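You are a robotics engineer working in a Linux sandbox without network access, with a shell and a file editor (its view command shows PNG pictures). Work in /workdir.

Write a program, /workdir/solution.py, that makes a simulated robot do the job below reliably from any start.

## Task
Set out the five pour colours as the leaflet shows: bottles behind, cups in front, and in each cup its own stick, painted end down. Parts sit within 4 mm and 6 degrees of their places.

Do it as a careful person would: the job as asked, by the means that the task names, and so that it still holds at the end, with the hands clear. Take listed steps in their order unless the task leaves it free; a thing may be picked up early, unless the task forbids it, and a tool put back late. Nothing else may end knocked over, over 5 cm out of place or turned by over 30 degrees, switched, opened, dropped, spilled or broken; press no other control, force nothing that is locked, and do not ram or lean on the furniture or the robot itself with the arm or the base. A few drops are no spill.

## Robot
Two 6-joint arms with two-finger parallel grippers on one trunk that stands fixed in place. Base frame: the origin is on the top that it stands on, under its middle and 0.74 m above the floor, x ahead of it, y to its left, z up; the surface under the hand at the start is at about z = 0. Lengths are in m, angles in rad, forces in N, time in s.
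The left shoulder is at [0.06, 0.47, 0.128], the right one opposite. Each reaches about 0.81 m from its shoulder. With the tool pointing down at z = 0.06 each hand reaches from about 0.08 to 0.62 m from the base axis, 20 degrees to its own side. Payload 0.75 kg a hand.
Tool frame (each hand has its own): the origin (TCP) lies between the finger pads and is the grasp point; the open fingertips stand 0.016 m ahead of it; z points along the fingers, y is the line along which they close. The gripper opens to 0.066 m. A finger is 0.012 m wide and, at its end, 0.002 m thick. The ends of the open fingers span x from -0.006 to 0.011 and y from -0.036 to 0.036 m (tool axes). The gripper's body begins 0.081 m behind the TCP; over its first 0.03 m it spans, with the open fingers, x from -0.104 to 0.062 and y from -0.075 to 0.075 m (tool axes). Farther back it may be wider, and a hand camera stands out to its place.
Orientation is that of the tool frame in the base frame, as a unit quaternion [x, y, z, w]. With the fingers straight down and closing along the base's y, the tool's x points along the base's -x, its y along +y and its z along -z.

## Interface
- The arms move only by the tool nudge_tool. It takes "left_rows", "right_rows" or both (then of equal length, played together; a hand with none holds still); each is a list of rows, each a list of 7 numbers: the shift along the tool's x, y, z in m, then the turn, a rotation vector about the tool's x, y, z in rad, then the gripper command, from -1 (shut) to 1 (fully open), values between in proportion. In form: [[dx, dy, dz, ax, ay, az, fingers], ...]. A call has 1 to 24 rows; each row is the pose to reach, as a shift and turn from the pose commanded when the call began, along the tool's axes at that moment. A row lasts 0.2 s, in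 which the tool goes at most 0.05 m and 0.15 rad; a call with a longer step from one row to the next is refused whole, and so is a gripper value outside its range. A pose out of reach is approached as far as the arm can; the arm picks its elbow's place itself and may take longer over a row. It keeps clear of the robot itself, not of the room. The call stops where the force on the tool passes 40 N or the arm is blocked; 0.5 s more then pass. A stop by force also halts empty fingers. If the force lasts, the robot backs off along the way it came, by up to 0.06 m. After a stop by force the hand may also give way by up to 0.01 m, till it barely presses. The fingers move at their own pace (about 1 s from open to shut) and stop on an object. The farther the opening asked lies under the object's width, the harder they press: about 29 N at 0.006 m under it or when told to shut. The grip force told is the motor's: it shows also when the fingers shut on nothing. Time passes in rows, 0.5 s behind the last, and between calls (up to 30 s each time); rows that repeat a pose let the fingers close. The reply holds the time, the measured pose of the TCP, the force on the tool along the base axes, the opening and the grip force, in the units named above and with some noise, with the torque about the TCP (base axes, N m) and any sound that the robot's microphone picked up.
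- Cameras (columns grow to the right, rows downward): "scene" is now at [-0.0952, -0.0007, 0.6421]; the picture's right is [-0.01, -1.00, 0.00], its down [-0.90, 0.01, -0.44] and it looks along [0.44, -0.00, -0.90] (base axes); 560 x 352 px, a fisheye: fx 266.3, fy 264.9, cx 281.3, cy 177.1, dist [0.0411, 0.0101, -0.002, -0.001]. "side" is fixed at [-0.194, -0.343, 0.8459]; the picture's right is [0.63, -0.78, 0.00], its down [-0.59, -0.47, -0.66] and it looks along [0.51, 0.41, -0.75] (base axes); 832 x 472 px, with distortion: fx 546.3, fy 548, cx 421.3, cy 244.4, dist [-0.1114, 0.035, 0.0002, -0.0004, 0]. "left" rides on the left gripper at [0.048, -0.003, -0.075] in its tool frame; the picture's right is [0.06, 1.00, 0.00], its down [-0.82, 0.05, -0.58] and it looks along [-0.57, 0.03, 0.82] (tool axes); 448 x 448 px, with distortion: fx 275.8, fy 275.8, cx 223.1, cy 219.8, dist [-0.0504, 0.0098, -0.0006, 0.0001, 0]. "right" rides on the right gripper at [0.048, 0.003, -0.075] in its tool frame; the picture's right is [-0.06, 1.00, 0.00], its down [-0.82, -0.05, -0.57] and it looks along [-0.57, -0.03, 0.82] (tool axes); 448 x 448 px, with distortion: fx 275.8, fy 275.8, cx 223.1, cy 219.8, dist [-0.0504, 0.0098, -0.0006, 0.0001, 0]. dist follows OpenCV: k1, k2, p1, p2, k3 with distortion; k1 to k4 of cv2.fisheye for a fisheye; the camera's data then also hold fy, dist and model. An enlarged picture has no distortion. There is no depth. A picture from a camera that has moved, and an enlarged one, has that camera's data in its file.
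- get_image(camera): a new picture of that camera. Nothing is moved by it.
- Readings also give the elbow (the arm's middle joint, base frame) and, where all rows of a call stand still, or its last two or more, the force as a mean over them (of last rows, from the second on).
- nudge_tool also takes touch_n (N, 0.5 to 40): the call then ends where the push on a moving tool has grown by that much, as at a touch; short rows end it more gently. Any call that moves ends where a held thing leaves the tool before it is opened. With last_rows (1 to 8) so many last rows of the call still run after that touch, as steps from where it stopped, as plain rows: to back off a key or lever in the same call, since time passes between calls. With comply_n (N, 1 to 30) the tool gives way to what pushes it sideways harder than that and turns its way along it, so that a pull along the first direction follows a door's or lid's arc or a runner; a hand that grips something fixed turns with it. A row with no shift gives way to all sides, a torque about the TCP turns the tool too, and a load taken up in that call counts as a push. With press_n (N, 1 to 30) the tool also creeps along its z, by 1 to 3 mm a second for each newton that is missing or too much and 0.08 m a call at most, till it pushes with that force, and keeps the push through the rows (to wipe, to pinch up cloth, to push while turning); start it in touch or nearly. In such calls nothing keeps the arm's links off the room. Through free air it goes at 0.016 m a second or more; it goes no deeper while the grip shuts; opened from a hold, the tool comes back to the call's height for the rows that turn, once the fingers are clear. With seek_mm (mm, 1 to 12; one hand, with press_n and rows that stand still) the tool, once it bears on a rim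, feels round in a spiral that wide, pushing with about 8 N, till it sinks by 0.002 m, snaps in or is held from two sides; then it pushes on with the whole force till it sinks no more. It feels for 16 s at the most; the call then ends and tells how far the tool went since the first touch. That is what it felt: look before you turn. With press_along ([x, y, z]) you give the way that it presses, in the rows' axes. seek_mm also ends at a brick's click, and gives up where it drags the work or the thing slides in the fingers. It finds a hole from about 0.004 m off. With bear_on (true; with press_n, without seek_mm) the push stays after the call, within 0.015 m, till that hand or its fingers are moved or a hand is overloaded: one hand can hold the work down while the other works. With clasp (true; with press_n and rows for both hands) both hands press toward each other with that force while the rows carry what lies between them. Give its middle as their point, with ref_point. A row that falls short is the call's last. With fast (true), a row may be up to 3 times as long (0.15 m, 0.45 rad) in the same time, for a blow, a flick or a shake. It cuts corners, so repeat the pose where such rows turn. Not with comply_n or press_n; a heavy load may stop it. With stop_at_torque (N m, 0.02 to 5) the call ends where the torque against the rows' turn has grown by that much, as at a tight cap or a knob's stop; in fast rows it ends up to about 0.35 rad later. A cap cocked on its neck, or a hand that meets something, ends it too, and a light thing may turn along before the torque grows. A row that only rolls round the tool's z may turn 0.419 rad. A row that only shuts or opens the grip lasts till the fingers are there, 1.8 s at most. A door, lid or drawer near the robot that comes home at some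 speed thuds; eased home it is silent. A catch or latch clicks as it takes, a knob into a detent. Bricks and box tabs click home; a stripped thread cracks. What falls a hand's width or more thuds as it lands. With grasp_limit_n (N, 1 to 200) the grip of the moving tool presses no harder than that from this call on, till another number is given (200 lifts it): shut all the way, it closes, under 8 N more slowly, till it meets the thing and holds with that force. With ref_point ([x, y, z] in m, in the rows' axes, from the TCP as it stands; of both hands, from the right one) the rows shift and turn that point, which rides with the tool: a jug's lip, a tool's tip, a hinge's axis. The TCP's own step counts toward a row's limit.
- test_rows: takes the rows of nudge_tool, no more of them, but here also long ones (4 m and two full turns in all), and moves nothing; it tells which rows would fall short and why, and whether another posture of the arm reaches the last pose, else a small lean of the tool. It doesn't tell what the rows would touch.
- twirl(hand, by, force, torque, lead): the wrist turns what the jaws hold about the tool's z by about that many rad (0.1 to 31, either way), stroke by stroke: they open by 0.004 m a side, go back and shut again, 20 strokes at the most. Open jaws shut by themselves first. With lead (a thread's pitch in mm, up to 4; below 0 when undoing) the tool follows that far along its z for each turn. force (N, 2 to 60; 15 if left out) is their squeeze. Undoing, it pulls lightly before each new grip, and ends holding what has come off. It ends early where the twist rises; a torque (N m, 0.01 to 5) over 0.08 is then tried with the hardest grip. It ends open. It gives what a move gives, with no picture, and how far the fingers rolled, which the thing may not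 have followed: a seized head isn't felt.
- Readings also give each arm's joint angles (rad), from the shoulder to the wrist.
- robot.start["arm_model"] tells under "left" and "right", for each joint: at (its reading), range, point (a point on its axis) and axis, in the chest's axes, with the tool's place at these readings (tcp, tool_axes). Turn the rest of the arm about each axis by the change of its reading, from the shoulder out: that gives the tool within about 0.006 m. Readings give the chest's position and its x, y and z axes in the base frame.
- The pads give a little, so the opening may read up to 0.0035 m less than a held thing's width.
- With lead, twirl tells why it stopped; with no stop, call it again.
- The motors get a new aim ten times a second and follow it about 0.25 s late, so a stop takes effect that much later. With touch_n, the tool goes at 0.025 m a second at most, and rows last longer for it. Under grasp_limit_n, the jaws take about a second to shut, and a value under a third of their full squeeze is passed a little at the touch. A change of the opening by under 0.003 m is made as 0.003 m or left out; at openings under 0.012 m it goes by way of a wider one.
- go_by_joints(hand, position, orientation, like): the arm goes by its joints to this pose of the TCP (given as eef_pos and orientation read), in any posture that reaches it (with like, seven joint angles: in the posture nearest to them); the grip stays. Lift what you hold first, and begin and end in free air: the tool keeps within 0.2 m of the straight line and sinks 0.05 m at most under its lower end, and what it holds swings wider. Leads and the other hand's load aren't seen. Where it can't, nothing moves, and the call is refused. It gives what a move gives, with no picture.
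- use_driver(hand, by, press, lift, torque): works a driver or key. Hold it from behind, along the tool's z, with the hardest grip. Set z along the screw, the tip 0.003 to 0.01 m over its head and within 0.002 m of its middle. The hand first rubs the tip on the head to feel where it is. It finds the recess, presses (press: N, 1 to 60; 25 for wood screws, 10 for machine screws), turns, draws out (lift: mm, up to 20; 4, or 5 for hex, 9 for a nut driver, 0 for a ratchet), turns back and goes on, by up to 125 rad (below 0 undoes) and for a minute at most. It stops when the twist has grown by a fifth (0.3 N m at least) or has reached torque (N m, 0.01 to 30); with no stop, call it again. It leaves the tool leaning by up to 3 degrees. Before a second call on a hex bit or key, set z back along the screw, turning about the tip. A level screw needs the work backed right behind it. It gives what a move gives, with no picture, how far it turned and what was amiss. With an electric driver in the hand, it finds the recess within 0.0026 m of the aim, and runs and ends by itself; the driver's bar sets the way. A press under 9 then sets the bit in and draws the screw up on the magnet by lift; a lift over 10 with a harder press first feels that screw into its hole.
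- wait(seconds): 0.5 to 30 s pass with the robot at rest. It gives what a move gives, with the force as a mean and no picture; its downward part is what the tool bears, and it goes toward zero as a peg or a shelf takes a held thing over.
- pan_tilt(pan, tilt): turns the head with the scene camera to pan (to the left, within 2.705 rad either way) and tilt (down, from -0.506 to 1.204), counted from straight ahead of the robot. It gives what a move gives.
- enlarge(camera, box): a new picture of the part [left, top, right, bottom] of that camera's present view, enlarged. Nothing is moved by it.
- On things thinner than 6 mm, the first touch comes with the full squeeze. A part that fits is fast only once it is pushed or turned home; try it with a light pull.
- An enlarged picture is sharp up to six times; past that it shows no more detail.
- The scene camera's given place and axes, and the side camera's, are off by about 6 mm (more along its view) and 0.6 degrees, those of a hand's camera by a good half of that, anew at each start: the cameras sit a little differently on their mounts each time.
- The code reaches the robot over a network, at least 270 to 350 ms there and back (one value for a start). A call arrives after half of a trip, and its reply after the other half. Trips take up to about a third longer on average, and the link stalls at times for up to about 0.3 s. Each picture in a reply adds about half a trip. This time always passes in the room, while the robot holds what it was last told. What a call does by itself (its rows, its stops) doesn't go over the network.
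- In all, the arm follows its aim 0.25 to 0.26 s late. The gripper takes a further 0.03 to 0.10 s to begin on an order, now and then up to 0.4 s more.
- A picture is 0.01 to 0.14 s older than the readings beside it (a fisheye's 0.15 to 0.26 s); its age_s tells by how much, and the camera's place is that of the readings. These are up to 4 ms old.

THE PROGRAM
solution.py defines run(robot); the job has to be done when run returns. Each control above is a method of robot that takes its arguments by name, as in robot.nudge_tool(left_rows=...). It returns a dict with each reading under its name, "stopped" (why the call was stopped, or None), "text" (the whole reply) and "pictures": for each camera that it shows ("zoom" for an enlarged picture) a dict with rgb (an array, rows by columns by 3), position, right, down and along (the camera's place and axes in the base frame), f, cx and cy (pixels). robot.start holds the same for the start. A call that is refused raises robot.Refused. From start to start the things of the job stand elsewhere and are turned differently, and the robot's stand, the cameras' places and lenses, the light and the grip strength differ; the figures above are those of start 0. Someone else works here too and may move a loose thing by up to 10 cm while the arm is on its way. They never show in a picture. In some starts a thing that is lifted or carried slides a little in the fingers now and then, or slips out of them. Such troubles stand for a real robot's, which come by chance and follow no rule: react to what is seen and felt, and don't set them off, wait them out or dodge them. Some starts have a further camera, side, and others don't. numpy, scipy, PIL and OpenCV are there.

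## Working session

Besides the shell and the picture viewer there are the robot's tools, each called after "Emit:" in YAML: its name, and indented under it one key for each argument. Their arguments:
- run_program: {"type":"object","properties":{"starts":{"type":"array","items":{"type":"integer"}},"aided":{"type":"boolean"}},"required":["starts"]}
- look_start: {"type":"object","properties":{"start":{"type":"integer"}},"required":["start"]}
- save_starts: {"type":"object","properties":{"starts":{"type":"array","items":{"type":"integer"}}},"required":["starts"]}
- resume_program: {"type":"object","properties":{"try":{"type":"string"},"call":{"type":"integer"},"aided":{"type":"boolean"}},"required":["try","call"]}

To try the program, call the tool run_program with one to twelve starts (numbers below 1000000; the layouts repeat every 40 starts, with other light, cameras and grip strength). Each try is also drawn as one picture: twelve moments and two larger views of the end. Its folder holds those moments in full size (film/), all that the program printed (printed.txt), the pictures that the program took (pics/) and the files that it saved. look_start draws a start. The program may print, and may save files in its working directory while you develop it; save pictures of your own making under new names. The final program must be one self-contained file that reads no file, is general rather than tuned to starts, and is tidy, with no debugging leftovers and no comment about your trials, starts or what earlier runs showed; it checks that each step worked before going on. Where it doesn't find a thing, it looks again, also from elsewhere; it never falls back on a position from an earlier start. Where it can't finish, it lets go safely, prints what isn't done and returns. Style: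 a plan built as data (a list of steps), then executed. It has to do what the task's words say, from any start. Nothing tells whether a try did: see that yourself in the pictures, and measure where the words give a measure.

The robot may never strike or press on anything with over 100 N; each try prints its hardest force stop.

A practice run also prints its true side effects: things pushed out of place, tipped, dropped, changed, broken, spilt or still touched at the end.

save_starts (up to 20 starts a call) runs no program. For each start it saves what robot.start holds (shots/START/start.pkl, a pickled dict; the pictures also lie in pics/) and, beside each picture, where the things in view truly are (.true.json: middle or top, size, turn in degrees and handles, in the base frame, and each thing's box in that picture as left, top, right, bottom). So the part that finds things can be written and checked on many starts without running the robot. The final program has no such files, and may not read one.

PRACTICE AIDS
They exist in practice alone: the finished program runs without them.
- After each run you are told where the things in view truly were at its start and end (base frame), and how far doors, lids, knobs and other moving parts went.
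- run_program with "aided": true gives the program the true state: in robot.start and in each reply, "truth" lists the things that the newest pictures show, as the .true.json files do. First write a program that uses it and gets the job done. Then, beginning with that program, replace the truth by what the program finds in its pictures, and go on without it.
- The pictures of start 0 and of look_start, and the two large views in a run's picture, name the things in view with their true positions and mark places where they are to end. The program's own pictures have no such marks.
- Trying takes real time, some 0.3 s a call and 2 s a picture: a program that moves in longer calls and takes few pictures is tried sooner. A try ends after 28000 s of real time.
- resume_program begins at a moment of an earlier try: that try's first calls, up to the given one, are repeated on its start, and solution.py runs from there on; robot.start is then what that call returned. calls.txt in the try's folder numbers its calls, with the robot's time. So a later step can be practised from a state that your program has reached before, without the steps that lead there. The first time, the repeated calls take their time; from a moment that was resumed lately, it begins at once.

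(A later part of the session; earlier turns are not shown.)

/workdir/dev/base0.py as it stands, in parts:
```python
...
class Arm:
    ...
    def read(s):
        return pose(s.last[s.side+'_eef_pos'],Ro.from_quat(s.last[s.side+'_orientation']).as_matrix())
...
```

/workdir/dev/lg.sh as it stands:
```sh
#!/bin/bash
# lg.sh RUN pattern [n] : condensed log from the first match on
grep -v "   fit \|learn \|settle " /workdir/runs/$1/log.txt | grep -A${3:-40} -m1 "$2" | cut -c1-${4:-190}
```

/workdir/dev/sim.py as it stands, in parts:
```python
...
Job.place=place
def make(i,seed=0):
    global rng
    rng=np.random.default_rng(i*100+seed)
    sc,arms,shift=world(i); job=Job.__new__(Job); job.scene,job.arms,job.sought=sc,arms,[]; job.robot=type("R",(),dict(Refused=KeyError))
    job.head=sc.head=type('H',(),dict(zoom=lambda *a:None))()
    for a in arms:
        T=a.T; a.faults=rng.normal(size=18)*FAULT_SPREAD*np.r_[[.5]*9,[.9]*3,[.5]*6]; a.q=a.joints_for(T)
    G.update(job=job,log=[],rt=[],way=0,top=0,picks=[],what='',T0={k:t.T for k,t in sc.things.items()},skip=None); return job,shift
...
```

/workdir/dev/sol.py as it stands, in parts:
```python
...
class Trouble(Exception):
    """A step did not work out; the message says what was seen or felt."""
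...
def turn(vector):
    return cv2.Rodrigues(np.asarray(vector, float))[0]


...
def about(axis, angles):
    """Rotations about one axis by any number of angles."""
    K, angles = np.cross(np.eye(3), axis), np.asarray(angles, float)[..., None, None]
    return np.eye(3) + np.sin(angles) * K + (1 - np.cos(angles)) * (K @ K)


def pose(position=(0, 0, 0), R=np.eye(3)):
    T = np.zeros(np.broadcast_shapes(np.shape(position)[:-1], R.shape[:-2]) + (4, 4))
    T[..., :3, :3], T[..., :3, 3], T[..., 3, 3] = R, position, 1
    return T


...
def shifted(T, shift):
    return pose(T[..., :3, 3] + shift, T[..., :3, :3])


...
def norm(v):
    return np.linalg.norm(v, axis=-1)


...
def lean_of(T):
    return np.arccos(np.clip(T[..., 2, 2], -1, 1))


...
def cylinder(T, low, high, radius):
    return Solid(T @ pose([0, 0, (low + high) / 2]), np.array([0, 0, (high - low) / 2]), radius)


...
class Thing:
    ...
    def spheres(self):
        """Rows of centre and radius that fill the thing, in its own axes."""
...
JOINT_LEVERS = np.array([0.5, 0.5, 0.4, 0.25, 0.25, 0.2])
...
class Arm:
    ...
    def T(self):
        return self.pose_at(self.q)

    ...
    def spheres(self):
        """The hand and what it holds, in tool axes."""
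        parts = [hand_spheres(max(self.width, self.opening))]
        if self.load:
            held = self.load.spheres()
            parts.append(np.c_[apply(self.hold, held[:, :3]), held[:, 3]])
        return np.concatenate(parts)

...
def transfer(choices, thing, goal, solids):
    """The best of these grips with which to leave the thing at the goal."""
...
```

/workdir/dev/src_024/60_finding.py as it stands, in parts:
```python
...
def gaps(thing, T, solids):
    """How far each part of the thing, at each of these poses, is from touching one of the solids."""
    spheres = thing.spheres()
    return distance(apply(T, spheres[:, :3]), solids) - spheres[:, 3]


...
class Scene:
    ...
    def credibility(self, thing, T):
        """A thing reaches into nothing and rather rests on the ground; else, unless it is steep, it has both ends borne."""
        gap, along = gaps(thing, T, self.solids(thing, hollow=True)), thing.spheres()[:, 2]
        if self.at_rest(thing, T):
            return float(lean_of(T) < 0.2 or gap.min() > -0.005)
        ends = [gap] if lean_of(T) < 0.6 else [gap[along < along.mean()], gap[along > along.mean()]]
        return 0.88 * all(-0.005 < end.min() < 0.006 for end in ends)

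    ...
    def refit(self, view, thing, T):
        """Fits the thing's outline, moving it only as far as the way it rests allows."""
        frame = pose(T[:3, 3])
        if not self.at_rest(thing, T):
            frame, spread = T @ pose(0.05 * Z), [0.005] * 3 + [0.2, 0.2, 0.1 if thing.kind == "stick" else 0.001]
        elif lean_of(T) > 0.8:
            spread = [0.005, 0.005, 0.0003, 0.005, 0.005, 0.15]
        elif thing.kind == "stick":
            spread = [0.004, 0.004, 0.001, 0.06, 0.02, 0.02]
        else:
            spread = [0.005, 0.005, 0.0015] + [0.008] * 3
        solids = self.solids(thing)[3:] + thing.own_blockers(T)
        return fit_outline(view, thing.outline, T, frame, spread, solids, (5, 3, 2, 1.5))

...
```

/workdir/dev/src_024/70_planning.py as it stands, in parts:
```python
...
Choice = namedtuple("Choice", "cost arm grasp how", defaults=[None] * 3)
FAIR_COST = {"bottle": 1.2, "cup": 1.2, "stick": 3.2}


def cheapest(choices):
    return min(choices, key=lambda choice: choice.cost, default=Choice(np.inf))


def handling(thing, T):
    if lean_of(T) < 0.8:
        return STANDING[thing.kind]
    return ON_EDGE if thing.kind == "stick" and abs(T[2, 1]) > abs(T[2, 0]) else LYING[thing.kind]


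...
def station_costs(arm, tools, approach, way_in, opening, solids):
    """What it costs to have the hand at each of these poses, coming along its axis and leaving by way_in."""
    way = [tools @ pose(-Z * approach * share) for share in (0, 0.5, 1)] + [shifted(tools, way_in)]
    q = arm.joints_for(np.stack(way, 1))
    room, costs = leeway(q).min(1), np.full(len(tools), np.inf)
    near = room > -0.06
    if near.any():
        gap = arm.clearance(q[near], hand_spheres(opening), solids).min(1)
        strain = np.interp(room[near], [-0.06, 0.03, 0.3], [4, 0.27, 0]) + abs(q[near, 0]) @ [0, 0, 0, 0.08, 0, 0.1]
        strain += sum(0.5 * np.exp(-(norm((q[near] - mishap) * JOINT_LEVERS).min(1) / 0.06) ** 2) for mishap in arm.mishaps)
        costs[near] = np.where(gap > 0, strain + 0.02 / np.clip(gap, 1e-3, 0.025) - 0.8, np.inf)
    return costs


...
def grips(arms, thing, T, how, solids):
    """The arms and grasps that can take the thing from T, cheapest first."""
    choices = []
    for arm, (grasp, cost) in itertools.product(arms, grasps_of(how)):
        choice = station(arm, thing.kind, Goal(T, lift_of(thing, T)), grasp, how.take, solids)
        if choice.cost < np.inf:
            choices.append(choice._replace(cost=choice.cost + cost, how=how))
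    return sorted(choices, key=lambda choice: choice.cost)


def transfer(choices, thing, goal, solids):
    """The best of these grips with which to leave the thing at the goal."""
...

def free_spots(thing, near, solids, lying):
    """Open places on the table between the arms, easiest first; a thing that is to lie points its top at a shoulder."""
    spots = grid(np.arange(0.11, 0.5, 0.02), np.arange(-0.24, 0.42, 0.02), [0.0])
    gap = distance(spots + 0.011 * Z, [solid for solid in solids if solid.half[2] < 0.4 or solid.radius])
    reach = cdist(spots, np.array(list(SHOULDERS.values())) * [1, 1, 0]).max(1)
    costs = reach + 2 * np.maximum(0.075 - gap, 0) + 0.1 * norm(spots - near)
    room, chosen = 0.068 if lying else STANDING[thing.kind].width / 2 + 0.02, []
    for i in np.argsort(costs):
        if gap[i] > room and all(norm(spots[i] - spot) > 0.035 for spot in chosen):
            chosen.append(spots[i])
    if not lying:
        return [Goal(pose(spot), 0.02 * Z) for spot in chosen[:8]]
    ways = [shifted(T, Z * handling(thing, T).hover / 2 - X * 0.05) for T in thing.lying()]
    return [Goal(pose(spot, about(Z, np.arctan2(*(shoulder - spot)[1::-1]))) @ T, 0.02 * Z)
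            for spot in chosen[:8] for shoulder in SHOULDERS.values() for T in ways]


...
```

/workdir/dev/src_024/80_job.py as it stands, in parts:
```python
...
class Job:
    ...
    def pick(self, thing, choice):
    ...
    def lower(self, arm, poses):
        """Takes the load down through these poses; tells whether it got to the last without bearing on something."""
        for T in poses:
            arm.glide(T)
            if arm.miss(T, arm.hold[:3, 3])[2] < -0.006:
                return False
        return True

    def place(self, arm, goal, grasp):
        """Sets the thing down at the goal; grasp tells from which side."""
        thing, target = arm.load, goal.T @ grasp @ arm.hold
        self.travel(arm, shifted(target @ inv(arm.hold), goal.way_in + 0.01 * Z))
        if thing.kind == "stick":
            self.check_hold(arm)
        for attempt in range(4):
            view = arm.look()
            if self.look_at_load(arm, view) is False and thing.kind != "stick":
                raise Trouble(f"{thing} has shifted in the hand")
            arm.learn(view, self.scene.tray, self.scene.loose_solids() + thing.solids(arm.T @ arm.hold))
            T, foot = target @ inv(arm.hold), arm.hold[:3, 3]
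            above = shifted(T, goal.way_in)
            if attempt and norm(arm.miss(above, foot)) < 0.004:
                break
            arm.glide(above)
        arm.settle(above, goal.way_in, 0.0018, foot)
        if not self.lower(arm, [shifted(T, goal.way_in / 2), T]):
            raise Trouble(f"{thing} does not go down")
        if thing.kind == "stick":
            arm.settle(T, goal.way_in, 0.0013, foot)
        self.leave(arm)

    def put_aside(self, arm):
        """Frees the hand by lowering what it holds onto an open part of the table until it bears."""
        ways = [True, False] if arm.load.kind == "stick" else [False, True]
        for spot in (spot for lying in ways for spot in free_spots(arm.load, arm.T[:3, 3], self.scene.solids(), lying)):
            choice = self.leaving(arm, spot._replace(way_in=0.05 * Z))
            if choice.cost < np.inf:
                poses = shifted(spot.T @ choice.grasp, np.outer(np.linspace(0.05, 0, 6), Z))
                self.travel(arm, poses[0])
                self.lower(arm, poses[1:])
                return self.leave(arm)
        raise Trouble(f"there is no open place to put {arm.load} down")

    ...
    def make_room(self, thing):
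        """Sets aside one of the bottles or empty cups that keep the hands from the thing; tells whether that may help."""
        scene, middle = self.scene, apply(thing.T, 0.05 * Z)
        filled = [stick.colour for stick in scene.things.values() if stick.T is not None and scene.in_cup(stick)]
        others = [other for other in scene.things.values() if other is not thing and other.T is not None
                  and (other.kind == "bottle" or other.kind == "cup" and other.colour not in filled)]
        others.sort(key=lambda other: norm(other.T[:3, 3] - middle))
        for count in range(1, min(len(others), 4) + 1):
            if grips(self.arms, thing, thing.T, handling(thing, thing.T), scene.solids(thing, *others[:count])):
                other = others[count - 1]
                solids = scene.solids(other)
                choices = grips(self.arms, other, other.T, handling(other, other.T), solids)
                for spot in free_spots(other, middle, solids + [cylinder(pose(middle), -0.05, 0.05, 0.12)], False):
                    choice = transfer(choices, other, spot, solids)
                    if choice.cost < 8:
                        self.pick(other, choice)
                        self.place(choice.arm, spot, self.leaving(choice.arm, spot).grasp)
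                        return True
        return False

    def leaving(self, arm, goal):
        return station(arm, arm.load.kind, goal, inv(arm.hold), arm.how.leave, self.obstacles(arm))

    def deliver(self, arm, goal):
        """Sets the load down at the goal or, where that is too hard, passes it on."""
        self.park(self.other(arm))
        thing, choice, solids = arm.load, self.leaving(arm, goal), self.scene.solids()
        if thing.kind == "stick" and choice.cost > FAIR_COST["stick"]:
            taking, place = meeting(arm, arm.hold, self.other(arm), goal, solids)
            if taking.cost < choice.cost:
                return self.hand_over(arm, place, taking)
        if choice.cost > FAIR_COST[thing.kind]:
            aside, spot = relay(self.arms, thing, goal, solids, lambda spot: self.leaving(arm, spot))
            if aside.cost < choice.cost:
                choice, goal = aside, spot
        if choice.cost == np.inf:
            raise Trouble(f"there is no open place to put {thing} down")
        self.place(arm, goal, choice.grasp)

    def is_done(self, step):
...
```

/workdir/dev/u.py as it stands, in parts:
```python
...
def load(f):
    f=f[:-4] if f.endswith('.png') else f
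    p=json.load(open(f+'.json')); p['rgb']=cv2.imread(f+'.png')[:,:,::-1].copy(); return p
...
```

View /workdir/dev/m.png

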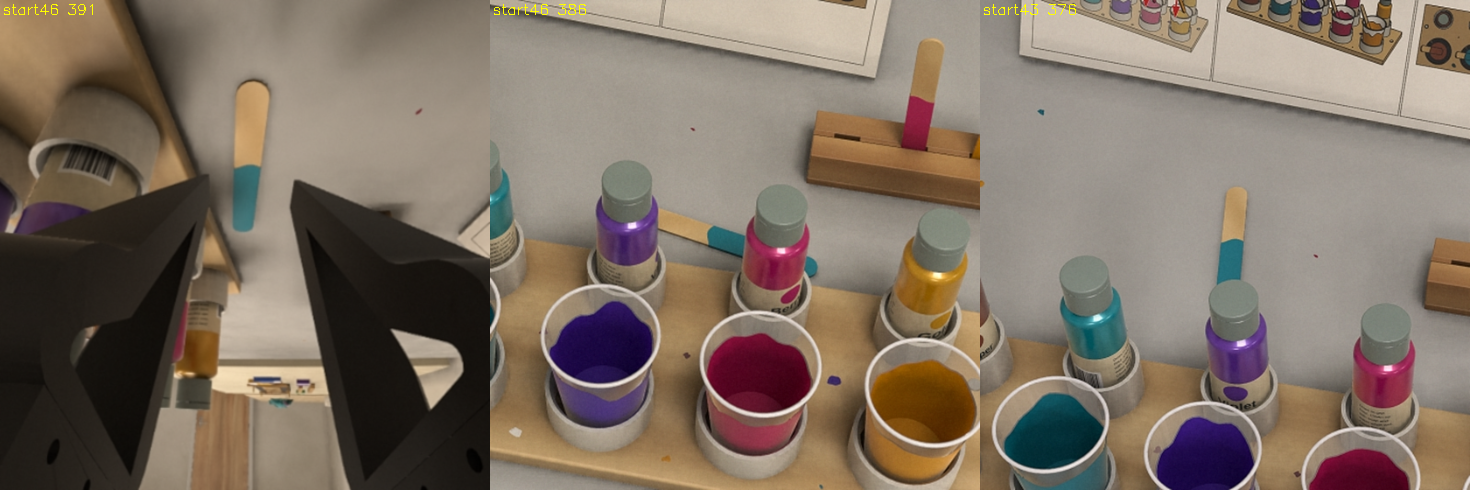

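```bash
cd /workdir/dev; grep -v "   fit \|learn \|settle \|travel" /workdir/runs/024_start46/log.txt | grep -B42 -m1 "no open place" | grep -v "glide" | cut -c1-170; ./lg.sh 024_start40 "TROUBLE the berry bottle does" 3; grep -B12 -m1 "TROUBLE the berry bottle does" /workdir/runs/024_start40/log.txt | cut -c1-170
```

```text
1476/3088s    hold True [ 3.6 -0.3 -1.7  8.  39.9 -0. ]
1476/3088s  PLACE left the violet bottle [130.  -0.   0.]
1479/3097s    hold True [-0.1  0.3  0.1 -4.5 -1.7  0.3]
1481/3100s    hold True [ 0.  -0.2 -0.1  3.5  0.2  0. ]
1484/3105s    fingers left 48.2 0.1 [ 0.5 -0.7  1.8]
1491/3121s  MAKE_ROOM the teal stick
1491/3121s  PICK left the berry bottle tilt 10 cost 0.6 [327.8  20.5   9.4] err [ 0.7 -0.  -2.6] tilt 0.8/0
1498/3142s    fingers left 31.0 13.2 [-0.5  0.8  2.2]
1500/3144s    hold True [ 0.8 -0.1 -1.7  7.   9.9 -1.1]
1500/3144s  PLACE left the berry bottle [110.  80.   0.]
1503/3155s    hold True [ -1.    0.   -0.3  -1.5 -15.6   0.4]
1505/3158s    hold True [ 0.   0.1 -0.1 -1.6 -0.4  0.4]
1508/3164s    fingers left 47.9 0.0 [-0.7  0.   2.3]
1515/3179s  PICK left the teal stick tilt -78 cost 39.9 [360.6  -0.6  -0.1] err [ 1.  -0.1 -1.6] tilt 90.5/90
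1522/3198s    fingers left 13.0 22.4 [ 1.  -1.   9.8]
1525/3202s    hold True [ 0.9  0.1 -0.6 -0.5  3.2  3.6]
1525/3202s  PLACE left the teal stick [ 113.8 -229.9    5.5]
1529/3215s    hold True [  0.4  -0.6  -1.6 -20.1 114.1 -24.1]
1531/3215s    hold None [ 0.  0.  0. -0.  0.  0.]
1534/3220s    hold True [  0.4  -1.4  -4.9  -3.2 -51.7  15.9]
1537/3223s    hold True [  0.   -0.5  -1.8  -3.5 -27.2   9. ]
1539/3228s TROUBLE the teal stick does not go down
1540/3230s  SECURE the teal stick
1541/3230s    hold True [  1.6  -1.4  -4.   -7.2 -29.8  14.8]
1542/3234s   RECOVERED ['the teal stick', 'None']
1542/3234s TROUBLE there is no open place to put the teal stick down
716/1625s TROUBLE the berry bottle does not go down
717/1628s  SECURE the berry bottle
718/1628s    hold True [ 2.  -0.2 -0.4  2.2 39.   0.1]
720/1632s       glide l [-0.   0.   2.2  2.9 -0.9  4.2] F [ 0.2 -1.4 -4.5] w 31.0
713/1619s    fit tray_outline 69 0.50 moved [  1.   -0.6  -1.8  -5.5 -28.2   4.6] 
713/1619s    learn left False [ 0.  0.  0.  0.  0. -0.] [9, 3, -7, 11, 2, -19, -7, -9, 5, 89, 63, -97, 1, 0, -2, -1, 1, -1]
714/1622s       glide l [-0.7  0.4  1.1 -7.  -0.6 -2.5] F [ 6.4 -8.9 -1.4] w 31.0
715/1622s    fit bottle_berry 66 0.47 moved [ 0.3  0.5 -0.1  4.4 -1.8 -0.2] err [-0.8  0.7 -0.2] tilt 0.6/1
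715/1622s    fit bottle_berry 77 0.55 moved [  0.4   0.2   0.6  -8.2 -11.   -0.2] err [-0.8  0.8  0.1] tilt 0.3/1
715/1622s    fit bottle_berry 77 0.55 moved [  0.4   0.2   0.6  -8.2 -11.   -0.2] err [-0.8  0.8  0.1] tilt 0.3/1
715/1622s    fit bottle_berry 75 0.53 moved [ 0.1 -0.2  0.3 -6.1 -1.3 -0.1] err [-0.8  0.8  0.1] tilt 0.3/1
715/1622s    hold True [-0.1  0.1 -0.2 -0.5 -3.7  0.1]
715/1622s    fit tray_outline 63 0.47 moved [-0.3 -0.5 -0.8  0.9 -3.4  8.2] 
715/1622s    learn left False [ 0.  0.  0. -0.  0.  0.] [9, 3, -7, 11, 2, -19, -7, -9, 5, 89, 63, -97, 1, 0, -2, -1, 1, -1]
715/1622s       settle l [-0.7  0.2  0.9 -5.   2.6 -2.4] F [0 0 0] w 31.0
716/1625s       glide l [-1.   1.3 -7.3 -0.3  1.9  2.1] F [-1.  -0.7 15.3] w 31.0
716/1625s TROUBLE the berry bottle does not go down
```

```bash
cd /workdir/runs; sed -n '393,396p' 024_start46/calls.txt | cut -c1-420; ls 024_start46 | head -20; grep -h "PICK.*stick.*tilt [0-9.]*/9[0-9]" -A12 02[34]*/log.txt | grep "PICK\|fingers" | grep -A1 "PICK.*stick.*tilt [0-9.]*/9[0-9]" | grep -v "^--" | cut -d' ' -f2- | cut -c1-120 | paste - - | awk '{$1=$1};1' | sort | uniq | cut -c1-170 | grep -v "teal stick tilt -65 cost [23][0-9].* \[370"
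```

```text
393 865.0 s nudge_tool
394 867.1 s nudge_tool
395 868.6 s nudge_tool
396 870.9 s wait
calls.txt
film
film.png
fits
log.txt
pics
printed.txt
rec.pkl
solution.py
states
PICK left the berry stick tilt -0 cost 1.9 [343. 34.8 5. ] err [-37.9 -26.6 50.1] tilt 15.0/98 fingers left 0.0 25.4 [ 2.4 -2.7 1.7]
PICK left the berry stick tilt -0 cost 3.0 [269.7 77.9 17.2] err [-124.5 123.6 66. ] tilt 29.2/90 fingers left 0.2 0.1 [-0.6 0.6 2.7]
PICK left the berry stick tilt -45 cost 3.4 [337.4 34.5 26.3] err [-4.1 -0.4 6.5] tilt 99.9/98 fingers left 13.2 20.0 [ 4.1 -0.4 1.6]
PICK left the copper stick tilt -0 cost 1.3 [259.2 268.8 17.2] err [-154.7 252.8 62. ] tilt 24.6/90 fingers left 0.2 0.0 [-0.9 -1. 2.2]
PICK left the copper stick tilt -0 cost 1.6 [269.9 262.6 16.8] err [-152.4 253.7 59.1] tilt 30.2/90 fingers left 0.2 0.0 [-0.2 1. 1.9]
PICK left the copper stick tilt -0 cost 1.6 [278.7 202.3 16.2] err [-136.9 304.5 58.1] tilt 30.9/90 fingers left 0.0 0.1 [-0.4 -2.6 3. ]
PICK left the copper stick tilt -0 cost 1.6 [278.9 202.5 16.4] err [-136.8 304.5 58.2] tilt 31.0/90 fingers left 0.1 0.0 [ 0.7 -1.3 2.5]
PICK left the copper stick tilt -0 cost 1.7 [269.5 264.4 17.5] err [-152.9 256.2 59.8] tilt 30.2/90 fingers left 0.0 0.1 [-0.3 -1.1 2. ]
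PICK left the copper stick tilt -0 cost 1.8 [281.1 203.7 19. ] err [-135.1 304.8 60.4] tilt 31.9/90 fingers left 0.0 0.0 [-0.3 -0.7 2.6]
PICK left the copper stick tilt -0 cost 1.8 [283.9 326.6 17.6] err [-151. 438. 58.9] tilt 32.1/90 fingers left 0.3 0.0 [-0.5 0.9 0.7]
PICK left the copper stick tilt -0 cost 1.8 [284.8 325.8 18.4] err [-150.7 438.1 59.5] tilt 32.5/90 fingers left 0.3 0.0 [-0.3 -1.4 3. ]
PICK left the copper stick tilt -0 cost 1.8 [284.9 325.4 18.4] err [-150.8 437.7 59.4] tilt 32.7/90 fingers left 0.0 19.3 [ 0.3 -1.4 0.6]
PICK left the copper stick tilt -0 cost 1.8 [285.3 324.6 18.4] err [-150.6 437.4 59.3] tilt 32.8/90 fingers left 0.0 0.1 [-0.3 -2. 2.1]
PICK left the copper stick tilt -0 cost 1.9 [275. 260.5 16.8] err [-149.7 251.3 57.5] tilt 33.1/90 fingers left 0.0 20.0 [-0.5 -1.3 2.5]
PICK left the copper stick tilt -0 cost 1.9 [277.8 207.5 18.2] err [-133.8 302.2 60.1] tilt 31.0/90 fingers left 0.0 0.0 [ 1. -0.8 1. ]
PICK left the copper stick tilt -0 cost 2.0 [278.6 337. 17.8] err [-148.8 434. 59. ] tilt 32.4/90 fingers left 0.0 0.0 [ 0.1 -0.8 1. ]
PICK left the copper stick tilt -0 cost 2.0 [282.4 199.1 17.6] err [-136. 309.1 58.8] tilt 32.2/90 fingers left 0.8 0.1 [ 0.3 -1.4 2.1]
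PICK left the copper stick tilt -0 cost 2.1 [273.4 216.2 17.3] err [-134. 304.5 58.3] tilt 32.7/90 fingers left 0.1 0.0 [-0.2 1.1 0.8]
PICK left the copper stick tilt -0 cost 2.1 [275.4 261.6 17.4] err [-149.6 253. 58.1] tilt 33.3/90 fingers left 0.0 0.1 [-0.6 0.8 1.6]
PICK left the copper stick tilt -0 cost 2.1 [285.8 324.3 16.8] err [-149.9 436.9 57.8] tilt 32.7/90 fingers left 0.0 0.1 [ 1.5 -4.1 -0.1]
PICK left the copper stick tilt -0 cost 2.2 [271.7 217.1 17. ] err [-133.5 304.2 58.2] tilt 32.2/90 fingers left 0.1 0.1 [-1. -0.1 1.3]
PICK left the copper stick tilt -0 cost 2.3 [271.7 217.7 17.2] err [-133.7 304.6 58.2] tilt 32.5/90 fingers left 0.0 0.0 [ 1.8 -3.8 1.6]
PICK left the copper stick tilt -0 cost 2.3 [271.9 217.7 17.3] err [-133.4 304.5 58.4] tilt 32.6/90 fingers left 0.1 0.0 [-0.9 0.2 1.8]
PICK left the copper stick tilt -0 cost 2.3 [272. 217.5 17.3] err [-133.3 304.4 58.4] tilt 32.5/90 fingers left 0.1 0.0 [-0.3 0.5 2. ]
PICK left the copper stick tilt -0 cost 2.3 [272.1 216.9 17.3] err [-132.7 303.8 58.5] tilt 32.1/90 fingers left 0.0 0.0 [ 0.5 -3. 3.1]
PICK left the copper stick tilt -0 cost 2.3 [272.3 217.5 17.7] err [-132.8 304.2 58.7] tilt 32.6/90 fingers left 0.0 20.0 [-0.8 -1.2 1.3]
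PICK left the copper stick tilt -30 cost 3.0 [272. 215.6 16.9] err [-132. 302.9 58.6] tilt 31.3/90 fingers left 0.0 23.8 [-1. -0.1 1.1]
PICK left the copper stick tilt -30 cost 3.2 [264.3 278.6 17.9] err [-146.6 248.8 58.3] tilt 33.8/90 fingers left 0.0 25.8 [-0.4 -1.4 0. ]
PICK left the copper stick tilt -30 cost 3.2 [272.9 217.4 18.5] err [-131.8 303.8 59.5] tilt 32.6/90 fingers left 0.0 0.0 [-1.5 2.7 1.5]
PICK left the copper stick tilt -30 cost 3.7 [271.1 217.4 17.4] err [-132. 303.6 58.9] tilt 31.8/90 fingers left 0.6 0.0 [-0.3 0.5 2.9]
PICK left the copper stick tilt -45 cost 4.2 [272.4 215.6 17.4] err [-131.2 302.6 59.1] tilt 31.2/90 fingers left 0.4 0.1 [0.2 1.1 1.9]
PICK left the copper stick tilt -55 cost 21.6 [ 410.8 -158.5 3.2] err [-2.3 15.9 0.3] tilt 85.9/90 PICK left the gold stick tilt -0 cost 2.1 [273.7 -35.4 27.5] err [-90.8
PICK left the copper stick tilt -55 cost 21.7 [239.8 258.1 18.4] err [-125. 258.9 60. ] tilt 31.5/90 fingers left 0.0 20.6 [-0.2 -0.5 1.3]
PICK left the copper stick tilt -55 cost 6.3 [ 408.2 -127.3 3.3] err [-4.7 47.1 0.8] tilt 85.5/90 fingers left 0.0 0.1 [ 2.7 -3.3 2. ]
PICK left the copper stick tilt -78 cost 22.7 [ 159.1 -128.9 6.6] err [ 0.9 -0.2 -0.4] tilt 90.0/90 fingers left 0.7 29.6 [ 0.9 -6.8 -0.1]
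PICK left the copper stick tilt 15 cost 1.9 [272.5 210.6 18.2] err [-134.5 302.2 60.9] tilt 29.4/90 fingers left 0.8 0.2 [-0.3 -1.3 2.3]
PICK left the copper stick tilt 30 cost 2.8 [262.5 272.3 18. ] err [-145.9 245.8 60.8] tilt 28.9/90 fingers left 0.0 25.4 [-0.1 1. 2.4]
PICK left the copper stick tilt 30 cost 3.2 [271.7 342.2 18.5] err [-146.5 431.7 59. ] tilt 33.5/90 fingers left 0.0 23.8 [0. 1.1 0.3]
PICK left the copper stick tilt 30 cost 3.7 [273. 341.7 19.1] err [-144.4 430.9 59.7] tilt 33.4/90 fingers left 0.0 0.1 [-0.4 -0.6 1.6]
PICK left the copper stick tilt 65 cost 5.8 [ 323.3 -117.9 119. ] err [-82.8 57. 106.3] tilt 95.7/90 PICK left the copper stick tilt 30 cost 3.3 [272.6 341.2 18.6] err [-
PICK left the teal stick tilt -0 cost 1.9 [440. 194.2 -0.8] err [-34.8 -13.5 53.4] tilt 14.5/90 fingers left 0.0 0.5 [ 0.5 -0.7 1.1]
PICK left the teal stick tilt -0 cost 1.9 [442.4 194.9 -3.2] err [-31.5 -12.7 51.2] tilt 13.7/90 fingers left 0.0 0.0 [0.6 0.1 1.2]
PICK left the teal stick tilt -65 cost 30.8 [371.2 -3.7 -0.1] err [ 0.5 -0.3 -1.2] tilt 90.1/90 fingers left 0.0 17.6 [ 0.4 2.5 10.3]
PICK left the teal stick tilt -65 cost 31.2 [371.2 -3.7 -0.1] err [ 0.5 -0.3 -1.2] tilt 90.1/90 fingers left 0.0 17.8 [0.6 2.2 9.7]
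PICK left the teal stick tilt -65 cost 33.8 [368.7 -2.8 -0.2] err [ 1.5 -0.3 -1.3] tilt 90.1/90 fingers left 0.0 17.4 [-1.3 3.5 6.9]
PICK left the teal stick tilt -78 cost 39.9 [360.6 -0.6 -0.1] err [ 1. -0.1 -1.6] tilt 90.5/90 fingers left 13.0 22.4 [ 1. -1. 9.8]
PICK left the teal stick tilt 78 cost 9.7 [408.2 187.9 0.4] err [ 0.4 -0.6 -0.8] tilt 90.1/90 fingers left 13.1 17.8 [ 2.6 -0.1 8.3]
PICK left the violet stick tilt -0 cost 2.6 [266.7 140.7 17.5] err [-118.3 324.3 66. ] tilt 29.8/90 fingers left 0.0 0.1 [-0.2 -0.4 1.4]
PICK left the violet stick tilt -0 cost 2.6 [266.8 140.7 17.5] err [-118.3 324.3 66. ] tilt 29.8/90 fingers left 0.3 0.2 [-0.3 3.5 -0.5]
PICK left the violet stick tilt -0 cost 2.6 [266.8 140.8 17.6] err [-118.3 324.4 66. ] tilt 29.9/90 fingers left 0.0 25.9 [ 1.9 -7.6 0.1]
PICK left the violet stick tilt -0 cost 2.6 [266.8 141. 17.6] err [-118.3 324.5 66. ] tilt 29.9/90 fingers left 0.1 0.0 [ 0.5 -6.6 -0.5]
PICK left the violet stick tilt -0 cost 2.6 [266.9 140.4 17.5] err [-118.3 324.2 65.9] tilt 29.9/90 fingers left 0.0 0.0 [ 0.2 -1.2 2.1]
PICK left the violet stick tilt -0 cost 2.7 [263. 150.7 17.5] err [-118.4 324.9 66. ] tilt 29.8/90 fingers left 0.1 0.1 [-0.7 -1. 2.3]
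PICK left the violet stick tilt -0 cost 2.7 [263.4 150.3 17.6] err [-118.3 324.8 66. ] tilt 29.9/90 fingers left 0.0 16.7 [ 0.7 -2.3 2.2]
PICK left the violet stick tilt -0 cost 2.7 [263.4 150.5 17.6] err [-118.3 324.8 66. ] tilt 30.0/90 fingers left 0.0 0.1 [ 0.1 -0.1 1.6]
PICK left the violet stick tilt -0 cost 2.7 [267. 141.8 16.9] err [-117.9 324.9 65.3] tilt 29.8/90 fingers left 0.0 0.1 [-0.2 -1.2 1.5]
PICK left the violet stick tilt -0 cost 2.7 [267. 142.7 17. ] err [-118. 325.6 65.4] tilt 30.0/90 fingers left 0.0 24.1 [-0.3 2.2 0. ]
PICK left the violet stick tilt -0 cost 2.7 [267. 143.2 17.1] err [-118. 325.7 65.5] tilt 30.1/90 fingers left 0.0 25.4 [-0.1 1.3 1.2]
PICK left the violet stick tilt -0 cost 2.7 [267.1 141.6 16.9] err [-117.9 324.8 65.3] tilt 29.9/90 fingers left 0.0 0.1 [-0.6 -1.3 3.3]
PICK left the violet stick tilt -0 cost 2.7 [267.1 141.7 16.9] err [-117.9 324.8 65.3] tilt 29.9/90 fingers left 0.1 0.0 [0.5 0.3 1.3]
PICK left the violet stick tilt -0 cost 2.8 [267. 142.9 16.9] err [-117.9 325.4 65.3] tilt 29.9/90 fingers left 0.0 23.6 [0.5 0.5 0.5]
PICK left the violet stick tilt -0 cost 2.8 [267.2 142.9 17.1] err [-117.9 325.6 65.4] tilt 30.1/90 fingers left 0.5 0.0 [ 0. -1.5 3.5]
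PICK left the violet stick tilt -15 cost 3.6 [278.4 64.5 18.2] err [-214.8 347.1 65.3] tilt 32.5/90 fingers left 0.0 5.5 [-0.1 0.5 -3. ]
PICK left the violet stick tilt -15 cost 3.6 [278.5 64.7 18.2] err [-214.8 347.3 65.2] tilt 32.6/90 fingers left 0.0 12.1 [ 0.2 -6.6 -2.3]
PICK left the violet stick tilt -15 cost 3.6 [278.5 64.8 18.2] err [-214.8 347.5 65.2] tilt 32.6/90 fingers left 0.0 17.9 [-0.5 -0.6 -2.5]
PICK left the violet stick tilt -15 cost 3.6 [278.6 64.9 18.3] err [-214.8 347.6 65.2] tilt 32.7/90 fingers left 0.0 5.4 [ 1.1 -4.9 -2.5]
PICK left the violet stick tilt 15 cost 2.8 [273.5 57.4 15.9] err [-219. 349.2 64.7] tilt 29.1/90 fingers left 0.0 17.3 [-0.6 -1.3 2.6]
PICK left the violet stick tilt 15 cost 2.9 [273.5 57. 15.9] err [-219. 348.8 64.7] tilt 29.1/90 fingers left 0.0 5.5 [-0.2 -2.3 2.8]
PICK left the violet stick tilt 15 cost 2.9 [273.5 57.1 15.9] err [-219. 348.8 64.7] tilt 29.1/90 fingers left 0.0 11.8 [-0.8 -1. 2. ]
PICK left the violet stick tilt 15 cost 2.9 [273.5 57.2 15.9] err [-219. 349. 64.7] tilt 29.1/90 fingers left 0.0 5.6 [-0.4 -0.2 2.7]
PICK left the violet stick tilt 15 cost 2.9 [273.5 57.3 15.9] err [-219. 349. 64.7] tilt 29.1/90 fingers left 0.0 18.0 [-0.2 -1.1 2.5]
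PICK left the violet stick tilt 15 cost 2.9 [273.5 57.3 15.9] err [-219. 349.1 64.7] tilt 29.1/90 fingers left 0.0 5.4 [-0.1 0. 2.2]
PICK left the violet stick tilt 15 cost 2.9 [273.5 57.4 15.9] err [-219. 349.1 64.7] tilt 29.1/90 fingers left 0.0 17.8 [ 0.4 -0.3 3.2]
PICK left the violet stick tilt 15 cost 3.1 [275.1 59.7 17.3] err [-216.4 347.4 66.2] tilt 28.8/90 fingers left 0.0 12.2 [-0.7 0.7 1.9]
PICK left the violet stick tilt 15 cost 3.1 [275.2 59.4 17.3] err [-216.3 347.1 66.3] tilt 28.7/90 fingers left 0.0 15.5 [0.2 0.7 1.6]
PICK left the violet stick tilt 15 cost 3.1 [275.2 59.5 17.2] err [-216.8 348.4 66. ] tilt 29.0/90 fingers left 0.0 18.0 [-0.5 0.6 0.2]
PICK left the violet stick tilt 15 cost 3.1 [275.2 59.5 17.3] err [-216.3 347.3 66.2] tilt 28.7/90 fingers left 0.0 5.0 [-0.7 2.5 1.2]
PICK left the violet stick tilt 15 cost 3.1 [275.3 59.3 17.2] err [-216.7 348.3 66.1] tilt 29.0/90 fingers left 0.0 5.5 [-0.9 -0.6 1.1]
PICK left the violet stick tilt 15 cost 3.1 [275.4 59.1 17.2] err [-216.6 348.1 66.1] tilt 28.9/90 fingers left 0.0 7.7 [ 0.2 -0.4 2.5]
PICK left the violet stick tilt 15 cost 3.2 [275.3 59.2 17.3] err [-216.2 346.9 66.3] tilt 28.7/90 fingers left 0.0 5.7 [ 0.3 -3.3 2.4]
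PICK right the berry stick tilt 65 cost 6.6 [121. 58.9 1.3] err [ 0.4 -0.2 -0.4] tilt 90.7/90 fingers right 13.2 20.0 [-2.2 -4.4 4.9]
PICK right the berry stick tilt 90 cost 13.4 [364.3 -66.5 1.8] err [39.7 27.5 0.9] tilt 89.9/90 fingers right 13.2 19.2 [-1. 0.2 7.8]
PICK right the copper stick tilt -78 cost 11.9 [125. -36.5 0.3] err [ 0.6 -0.2 -0.8] tilt 90.1/90 fingers right 0.0 25.7 [-0.4 1.7 1.6]
PICK right the copper stick tilt -78 cost 12.1 [130.9 -42. 0.5] err [ 1.1 -0.2 -0.5] tilt 90.0/90 fingers right 13.2 19.2 [-0.7 -1.8 13.4]
PICK right the copper stick tilt -90 cost 12.7 [127.3 -47.9 0.5] err [ 0.4 -0.5 -0.7] tilt 90.2/90 fingers right 13.2 19.3 [ 0.6 -1.8 14.1]
PICK right the copper stick tilt 105 cost 25.1 [379.9 -55.7 12.4] err [ 0.8 0.5 -0.7] tilt 90.1/90 fingers right 13.0 22.1 [3. 1.9 2.8]
PICK right the gold stick tilt 65 cost 6.5 [ 330.4 -121.5 0.6] err [ 0.9 0.2 -0.8] tilt 90.4/90 fingers right 13.0 22.3 [ 0. -0.2 3.2]
PICK right the gold stick tilt 90 cost 16.7 [406.3 -36.5 0.6] err [ 0.7 -0.7 -0.8] tilt 90.4/90 fingers right 13.2 18.5 [-2.9 -4.1 8.3]
PICK right the gold stick tilt 90 cost 8.0 [ 379.2 -115.2 0.2] err [ 0.4 -0.6 -0.8] tilt 90.0/90 fingers right 13.0 19.6 [-6. -9.7 5.3]
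PICK right the violet stick tilt 78 cost 6.6 [300. -69.8 0.6] err [ 0.6 -0.2 -0.8] tilt 90.4/90 fingers right 12.9 19.6 [-1.8 -3.4 9.8]
PICK right the violet stick tilt 90 cost 53.4 [172.5 3.9 6.7] err [ 0. -0.7 -0.6] tilt 90.3/90 fingers right 0.8 28.5 [-0.1 -3.5 3.6]
fingers left 0.0 0.1 [ 0.6 1.1 -0.3] PICK left the copper stick tilt -55 cost 4.4 [ 318.9 -122.8 125.6] err [-86.8 52. 112.4] tilt 96.2/90
fingers left 0.0 16.5 [0. 1.2 1.5] PICK left the gold stick tilt -0 cost 2.9 [275.1 -26.3 16.9] err [-86.6 168.1 64.6] tilt 31.3/90
fingers left 0.0 16.8 [-1.1 2.1 1.3] PICK left the gold stick tilt -0 cost 2.2 [276.8 -27.1 23.3] err [-89.4 165.4 69.1] tilt 34.9/90
fingers left 0.0 16.9 [-1.4 3.2 0.4] PICK left the gold stick tilt -0 cost 2.7 [281.6 -23.8 19.9] err [-86. 166.5 65.3] tilt 35.5/90
fingers left 0.0 17.3 [-1.3 3.2 0.7] PICK left the gold stick tilt -0 cost 2.3 [275.8 -47.3 34. ] err [-90.1 154.1 76.2] tilt 40.7/90
fingers left 0.0 17.4 [-1. 2.6 0.4] PICK left the gold stick tilt -0 cost 2.9 [275.2 -26.3 17.1] err [-86.5 168. 64.7] tilt 31.4/90
fingers left 0.0 17.5 [-1.7 6.7 0.2] PICK left the gold stick tilt -0 cost 2.9 [275.2 -26.3 17.1] err [-86.5 168. 64.7] tilt 31.4/90
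fingers left 0.0 17.8 [-0.6 3.8 0.7] PICK left the gold stick tilt -0 cost 2.8 [274.2 -24.6 16.7] err [-86.8 169.3 64.9] tilt 30.4/90
fingers left 0.0 24.4 [-0.3 -1.9 1.1] PICK left the copper stick tilt 30 cost 3.6 [272.4 341.5 18.5] err [-145.2 430.9 59.2] tilt 33.3/90
```

```bash
cd /workdir/dev; python3 - <<'E'
def rep(f,a,b):
    f='src/'+f; s=open(f).read(); assert s.count(a)==1,(f,a,s.count(a)); open(f,'w').write(s.replace(a,b))
rep('60_finding.py','''        """A thing reaches into nothing and rather rests on the ground; else, unless it is steep, it has both ends borne."""
        gap, along = gaps(thing, T, self.solids(thing, hollow=True)), thing.spheres()[:, 2]
''','''        """A thing reaches into nothing and rather rests on the ground; else, unless it is steep, it has both ends borne."""
        gap, along = gaps(thing, T, self.solids(thing, hollow=True)), thing.spheres()[:, 2]
        if thing.kind == "stick" and self.rack is not None and gap[along > 0.012].min() > 0.004:
            return 0.0
''')
rep('70_planning.py','''        strain += sum(0.5 * np.exp(-(norm((q[near] - mishap) * JOINT_LEVERS).min(1) / 0.06) ** 2) for mishap in arm.mishaps)
        costs[near] = np.where(gap > 0, strain + 0.02 / np.clip(gap, 1e-3, 0.025) - 0.8, np.inf)
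''','''        failures = sum(np.exp(-(norm((q[near] - mishap) * JOINT_LEVERS).min(1) / 0.06) ** 2) for mishap in arm.mishaps)
        strain += failures / 2 + failures ** 3 / 4
        costs[near] = np.where(gap > 0, strain + 0.02 / np.clip(gap, 1e-3, 0.025) - 0.8, np.inf)
''')
rep('70_planning.py','''    choices = []
    for arm, (grasp, cost) in''','''    # The hand will sink by the hover, so what stands beside the thing counts as that much higher.
    beside = [solid for solid in solids if how.hover and solid.T[2, 3] + solid.half[2] > T[2, 3] + 0.004]
    choices, solids = [], solids + [solid._replace(T=shifted(solid.T, Z * how.hover)) for solid in beside]
    for arm, (grasp, cost) in''')
rep('70_planning.py','def free_spots(thing, near, solids, lying):','def free_spots(thing, near, solids, lying, slope=0):')
rep('70_planning.py','''    ways = [shifted(T, Z * handling(thing, T).hover / 2 - X * 0.05) for T in thing.lying()]
''','''    sloping = pose(Z * 0.065 * abs(np.sin(slope)), turn(Y * slope))
    ways = [sloping @ shifted(T, Z * handling(thing, T).hover / 2 - X * 0.05) for T in thing.lying()]
''')
rep('70_planning.py','''FAIR_COST = {"bottle": 1.2, "cup": 1.2, "stick": 3.2}
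''','''FAIR_COST, CRAMPED_COST = {"bottle": 1.2, "cup": 1.2, "stick": 3.2}, 18
''')
rep('80_job.py','''        ways = [True, False] if arm.load.kind == "stick" else [False, True]
        for spot in (spot for lying in ways for spot in free_spots(arm.load, arm.T[:3, 3], self.scene.solids(), lying)):
''','''        ways = [(False, 0)] * (arm.load.kind != "stick") + [(True, slope) for slope in (0, 0.3, -0.3, 0.7, -0.7, -1.3)]
        for spot in (spot for way in ways for spot in free_spots(arm.load, arm.T[:3, 3], self.scene.solids(), *way)):
''')
rep('80_job.py','''        if lean_of(T) > 0.8:
            return
        if thing.kind != "stick":
''','''        if lean_of(T) > 0.65:
            return
        if thing.kind != "stick":
''')
rep('80_job.py','''        if not self.lower(arm, [shifted(T, goal.way_in / 2), T]):
            raise Trouble(f"{thing} does not go down")
''','''        if not self.lower(arm, [shifted(T, goal.way_in / 2), T]) and lean_of(goal.T) < 0.8:
            raise Trouble(f"{thing} does not go down")
''')
rep('80_job.py','''        if choice.cost < np.inf:
            self.pick(thing, choice)
        elif not self.make_room(thing):
            thing.T = None
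            raise Trouble(f"no hand can get at {thing}")
''','''        cramped = choice.cost == np.inf or lean_of(thing.T) > 0.8 and choices[0].cost > CRAMPED_COST
        if cramped and self.make_room(thing):
            return
        if choice.cost == np.inf:
            thing.T = None
            raise Trouble(f"no hand can get at {thing}")
        self.pick(thing, choice)
''')
rep('80_job.py','''            if grips(self.arms, thing, thing.T, handling(thing, thing.T), scene.solids(thing, *others[:count])):
''','''            freed = grips(self.arms, thing, thing.T, handling(thing, thing.T), scene.solids(thing, *others[:count]))
            if cheapest(freed).cost < CRAMPED_COST:
''')
rep('80_job.py','''        if choice.cost == np.inf:
            raise Trouble(f"there is no open place to put {thing} down")
        self.place(arm, goal, choice.grasp)
''','''        if choice.cost < np.inf:
            self.place(arm, goal, choice.grasp)
        else:
            self.put_aside(arm)
''')
E
python3 build.py; (timeout 560 python3 sim2.py stick 0 30 > s1.txt 2>&1 & E=1 timeout 560 python3 sim2.py stick 30 60 > s2.txt 2>&1; wait); grep -c OK s1.txt s2.txt; grep -h -v " OK " s1.txt s2.txt | cut -c1-220 | head -20
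```

```text
s1.txt:23
s2.txt:8
1 0 at 0.50 -0.00 yaw 261 gap 11 FAIL t 29 ls125(25.5) >_4.7 ls125(25.5) >_4.2 ls125(25.5) >_3.7 LATER ls125(25.5) >_3.4 ls125(25.5) >_3.9 ls125(25.5) >_5.6 []
3 3 at 0.41 0.00 yaw 273 gap 17 FAIL t 40 lb0(0.9) >^0.1 ls105(23.8) >_2.7 ls105(23.8) >_2.9 ls105(23.8) LATER >_2.2 ls105(23.8) >_2.6 ls105(23.8) >_3.2 ls105(23.8) []
6 0 at 0.44 0.06 yaw 3 gap 29 FAIL t 80 ls-90(13.4) >_2.7 ls-90(13.4) >_2.8 ls-90(13.4) >_2.7 LATER ls-90(13.4) >_2.3 ls-90(13.4) >_2.6 ls-90(13.4) >_2.9 []
13 3 at 0.48 0.02 yaw 151 gap 4 FAIL t 40 ls-90(12.3) >_5.0 ls-90(12.3) >_5.0 ls-90(12.3) >_5.0 LATER ls-90(12.3) >_4.8 ls-90(12.3) >_5.1 ls-90(12.3) >_5.0 []
18 3 at 0.40 0.11 yaw 113 gap 6 FAIL t 39 ls-105(16.1) >_2.6 ls-105(16.1) >_2.7 ls-105(16.1) >_2.8 LATER ls-105(16.1) >_2.3 ls-105(16.1) >_3.4 ls-105(16.1) >_3.0 []
23 1 at 0.48 -0.01 yaw 149 gap 14 FAIL t 49 ls-78(11.6) >_2.9 ls-78(11.6) >_2.8 ls-78(11.6) >_2.2 LATER ls-78(11.6) >_2.5 ls-78(11.6) >_2.7 ls-78(11.6) >_2.3 []
29 3 at 0.49 0.06 yaw 137 gap 13 FAIL t 74 ls-78(11.4) >_2.4 ls-78(11.4) >_2.2 ls-78(11.4) >_2.6 LATER ls-78(11.4) >_2.3 ls-78(11.4) >_2.4 ls-78(11.4) >_2.5 []
23 30
32 3 at 0.51 0.03 yaw 132 gap 2 FAIL t 31 ls-65(65.8) >_19.2 ls-65(65.8) >_19.2 ls-65(65.8) >_15.7 LATER ls-65(65.8) >_15.1 ls-65(65.8) >_19.2 ls-65(65.8) >_19.2 []
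33 3 at 0.37 0.08 yaw 87 gap 8 FAIL t 9 LATER ['T:no hand can get at the berry stick @', 'T:no hand can get at the berry stick @']
38 2 at 0.40 -0.18 yaw 188 gap 21 FAIL t 33 rs90(46.0) >_9.2 rs90(46.0) >_14.0 rs90(46.0) >_9.2 LATER rs90(46.0) >_9.7 rs90(46.0) >_11.5 rs90(46.0) >_14.2 []
40 0 at 0.47 -0.16 yaw 341 gap 4 FAIL t 59 rb10(0.7) >^0.2 lc0(0.3) >^0.1 lb10(0.8) >^0.2 lc10(0.3) >^0.0 lb0(0.3) >^0.1 lb0(0.3) >^0.1 lb0(0.3) >^0.1 lb0(0.3) >^0.1 LATER lb0(0.3) >^0.1 lb0(0.3) >^0.1 lb0(0.3) >^0.1 lb0
41 4 at 0.35 -0.11 yaw 264 gap 3 FAIL t 52 rb10(0.7) >^0.2 rc10(0.3) >^0.0 lb10(0.8) >^0.2 lb0(0.3) >^0.1 lb0(0.3) >^0.1 lb0(0.3) >^0.1 lb0(0.3) >^0.1 lb0(0.3) >^0.1 LATER []
42 1 at 0.45 0.02 yaw 351 gap 40 FAIL t 59 ls90(48.7) >_9.1 ls90(48.7) >_19.3 ls90(48.7) >_9.6 LATER ls90(48.7) >_15.2 ls90(48.7) >_14.2 ls90(48.7) >_8.1 []
43 0 at 0.44 0.08 yaw 4 gap 18 FAIL t 45 lb0(0.9) >^0.1 lb0(0.9) >^0.1 lb10(0.5) >^0.0 rc10(0.3) >^0.0 lb0(2.0) >^1.3 rc0(0.4) >^0.1 lb0(0.3) >^0.0 rb20(0.7) >^0.3 LATER rb10(2.1) >^1.0 rb10(2.2) >^1.1 rb10(2.1) >^1.0 rb
44 4 at 0.42 -0.03 yaw 95 gap 12 FAIL t 8 LATER ['T:no hand can get at the gold stick @', 'T:no hand can get at the gold stick @']
45 3 at 0.41 0.06 yaw 281 gap 14 FAIL t 56 lb0(0.9) >^0.1 ls-90(47.8) >_15.5 ls-90(47.8) >_6.3 ls-90(47.8) LATER >_7.9 ls-90(47.8) >_7.4 ls-90(47.8) >_6.9 ls-90(47.8) []
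46 0 at 0.38 -0.12 yaw 230 gap 19 FAIL t 33 rs-90(45.0) >_13.2 rs-90(45.0) >_10.8 rs-90(45.0) >_9.4 LATER rs-90(45.0) >_8.0 rs-90(45.0) >_9.3 rs-90(45.0) >_8.1 []
47 1 at 0.42 -0.07 yaw 270 gap 8 FAIL t 47 ls-105(69.7) >_14.8 ls-105(69.7) >_19.2 ls-105(69.7) LATER ls-105(69.7) >_10.6 ls-105(69.7) >_19.2 ls-105(69.7) ['put_:']
49 1 at 0.42 0.00 yaw 209 gap 3 FAIL t 54 ls-90(50.4) >_5.5 ls-90(50.4) >_11.0 ls-90(50.4) >_9.3 LATER ls-90(50.4) >_14.6 ls-90(50.4) >_10.5 ls-90(50.4) >_10.6 []
```

```bash
cd /workdir/dev; python3 - <<'E'
def rep(f,a,b):
    f='src/'+f; s=open(f).read(); assert s.count(a)==1,(f,a,s.count(a)); open(f,'w').write(s.replace(a,b))
s=open('src/80_job.py').read()
old=s[s.index("        for count in range(1, min(len(others), 4) + 1):"):s.index("    def leaving(")]
rep('80_job.py',old,'''
        def is_free(solids):
            return cheapest(grips(self.arms, thing, thing.T, handling(thing, thing.T), solids)).cost < CRAMPED_COST

        for count, other in enumerate(others[:4], 1):
            rest, solids = scene.solids(thing, *others[:count]), scene.solids(other)
            if is_free(rest):
                choices = grips(self.arms, other, other.T, handling(other, other.T), solids)
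                for spot in free_spots(other, middle, solids + [cylinder(pose(middle), -0.05, 0.05, 0.12)], False):
                    choice = transfer(choices, other, spot, solids)
                    if choice.cost < 8 and is_free(rest + other.solids(spot.T)):
                        self.pick(other, choice)
                        self.place(choice.arm, spot, self.leaving(choice.arm, spot).grasp)
                        return True
                break
        return False

''')
s=open('sim.py').read()
s=s.replace("def make(i,","_rel=Job.release\ndef rel(s,a): G['T0'][a.load.kind,a.load.colour]=settle_(a.load,a.T@a.hold); _rel(s,a)\nJob.release=rel\ndef settle_(t,T):\n    if lean_of(T)<.65: return T\n    L=t.lying()[-1 if t.kind=='stick' and abs(T[2,1])>abs(T[2,0]) else 0]; return pose(T[:3,3]*[1,1,0],about(Z,np.arctan2(T[1,2],T[0,2])))@L\ndef make(i,")
open('sim.py','w').write(s)
E
python3 build.py; (timeout 570 python3 sim2.py stick 0 30 > s1.txt 2>&1 & E=1 timeout 570 python3 sim2.py stick 30 60 > s2.txt 2>&1; wait); grep -c OK s1.txt s2.txt; grep -h -v " OK " s1.txt s2.txt | cut -c1-200 | head -14
```

```text
s1.txt:30
s2.txt:16
30 30
33 3 at 0.37 0.08 yaw 87 gap 8 FAIL t 12 LATER ['T:no hand can get at the berry stick @', 'T:no hand can get at the berry stick @']
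40 0 at 0.47 -0.16 yaw 341 gap 4 FAIL t 77 rb10(0.7) >^0.2 lc0(0.3) >^0.1 lb10(0.8) >^0.2 lc10(0.3) >^0.0 lb0(0.3) >^0.1 lb0(0.3) >^0.1 lb0(0.3) >^0.1 lb0(0.3) >^0.1 LATER lb0(0.3) >^0.1 lb0(0.3) >^0.
41 4 at 0.35 -0.11 yaw 264 gap 3 FAIL t 74 rb10(0.7) >^0.2 rc10(0.3) >^0.0 lb10(0.8) >^0.2 lb0(0.3) >^0.1 lb0(0.3) >^0.1 lb0(0.3) >^0.1 lb0(0.3) >^0.1 lb0(0.3) >^0.1 LATER []
43 0 at 0.44 0.08 yaw 4 gap 18 FAIL t 65 lb0(0.9) >^0.1 lb0(0.9) >^0.1 lb10(0.5) >^0.0 rc10(0.3) >^0.0 lb0(2.0) >^1.3 rc0(0.4) >^0.1 lb0(0.3) >^0.0 rb20(0.7) >^0.3 LATER rb10(2.1) >^1.0 rb10(2.2) >^1.
44 4 at 0.42 -0.03 yaw 95 gap 12 FAIL t 10 LATER ['T:no hand can get at the gold stick @', 'T:no hand can get at the gold stick @']
50 4 at 0.35 -0.10 yaw 233 gap 17 FAIL t 42 rb10(0.7) >^0.2 rc10(0.3) >^0.0 lb10(0.8) >^0.2 rb0(0.3) >^0.1 rb0(0.3) >^0.1 rb0(0.3) >^0.2 rb0(0.3) >^0.1 rb0(0.3) >^0.1 LATER []
52 3 at 0.49 -0.01 yaw 92 gap 8 FAIL t 17 LATER ['T:no hand can get at the berry stick @', 'T:no hand can get at the berry stick @']
```

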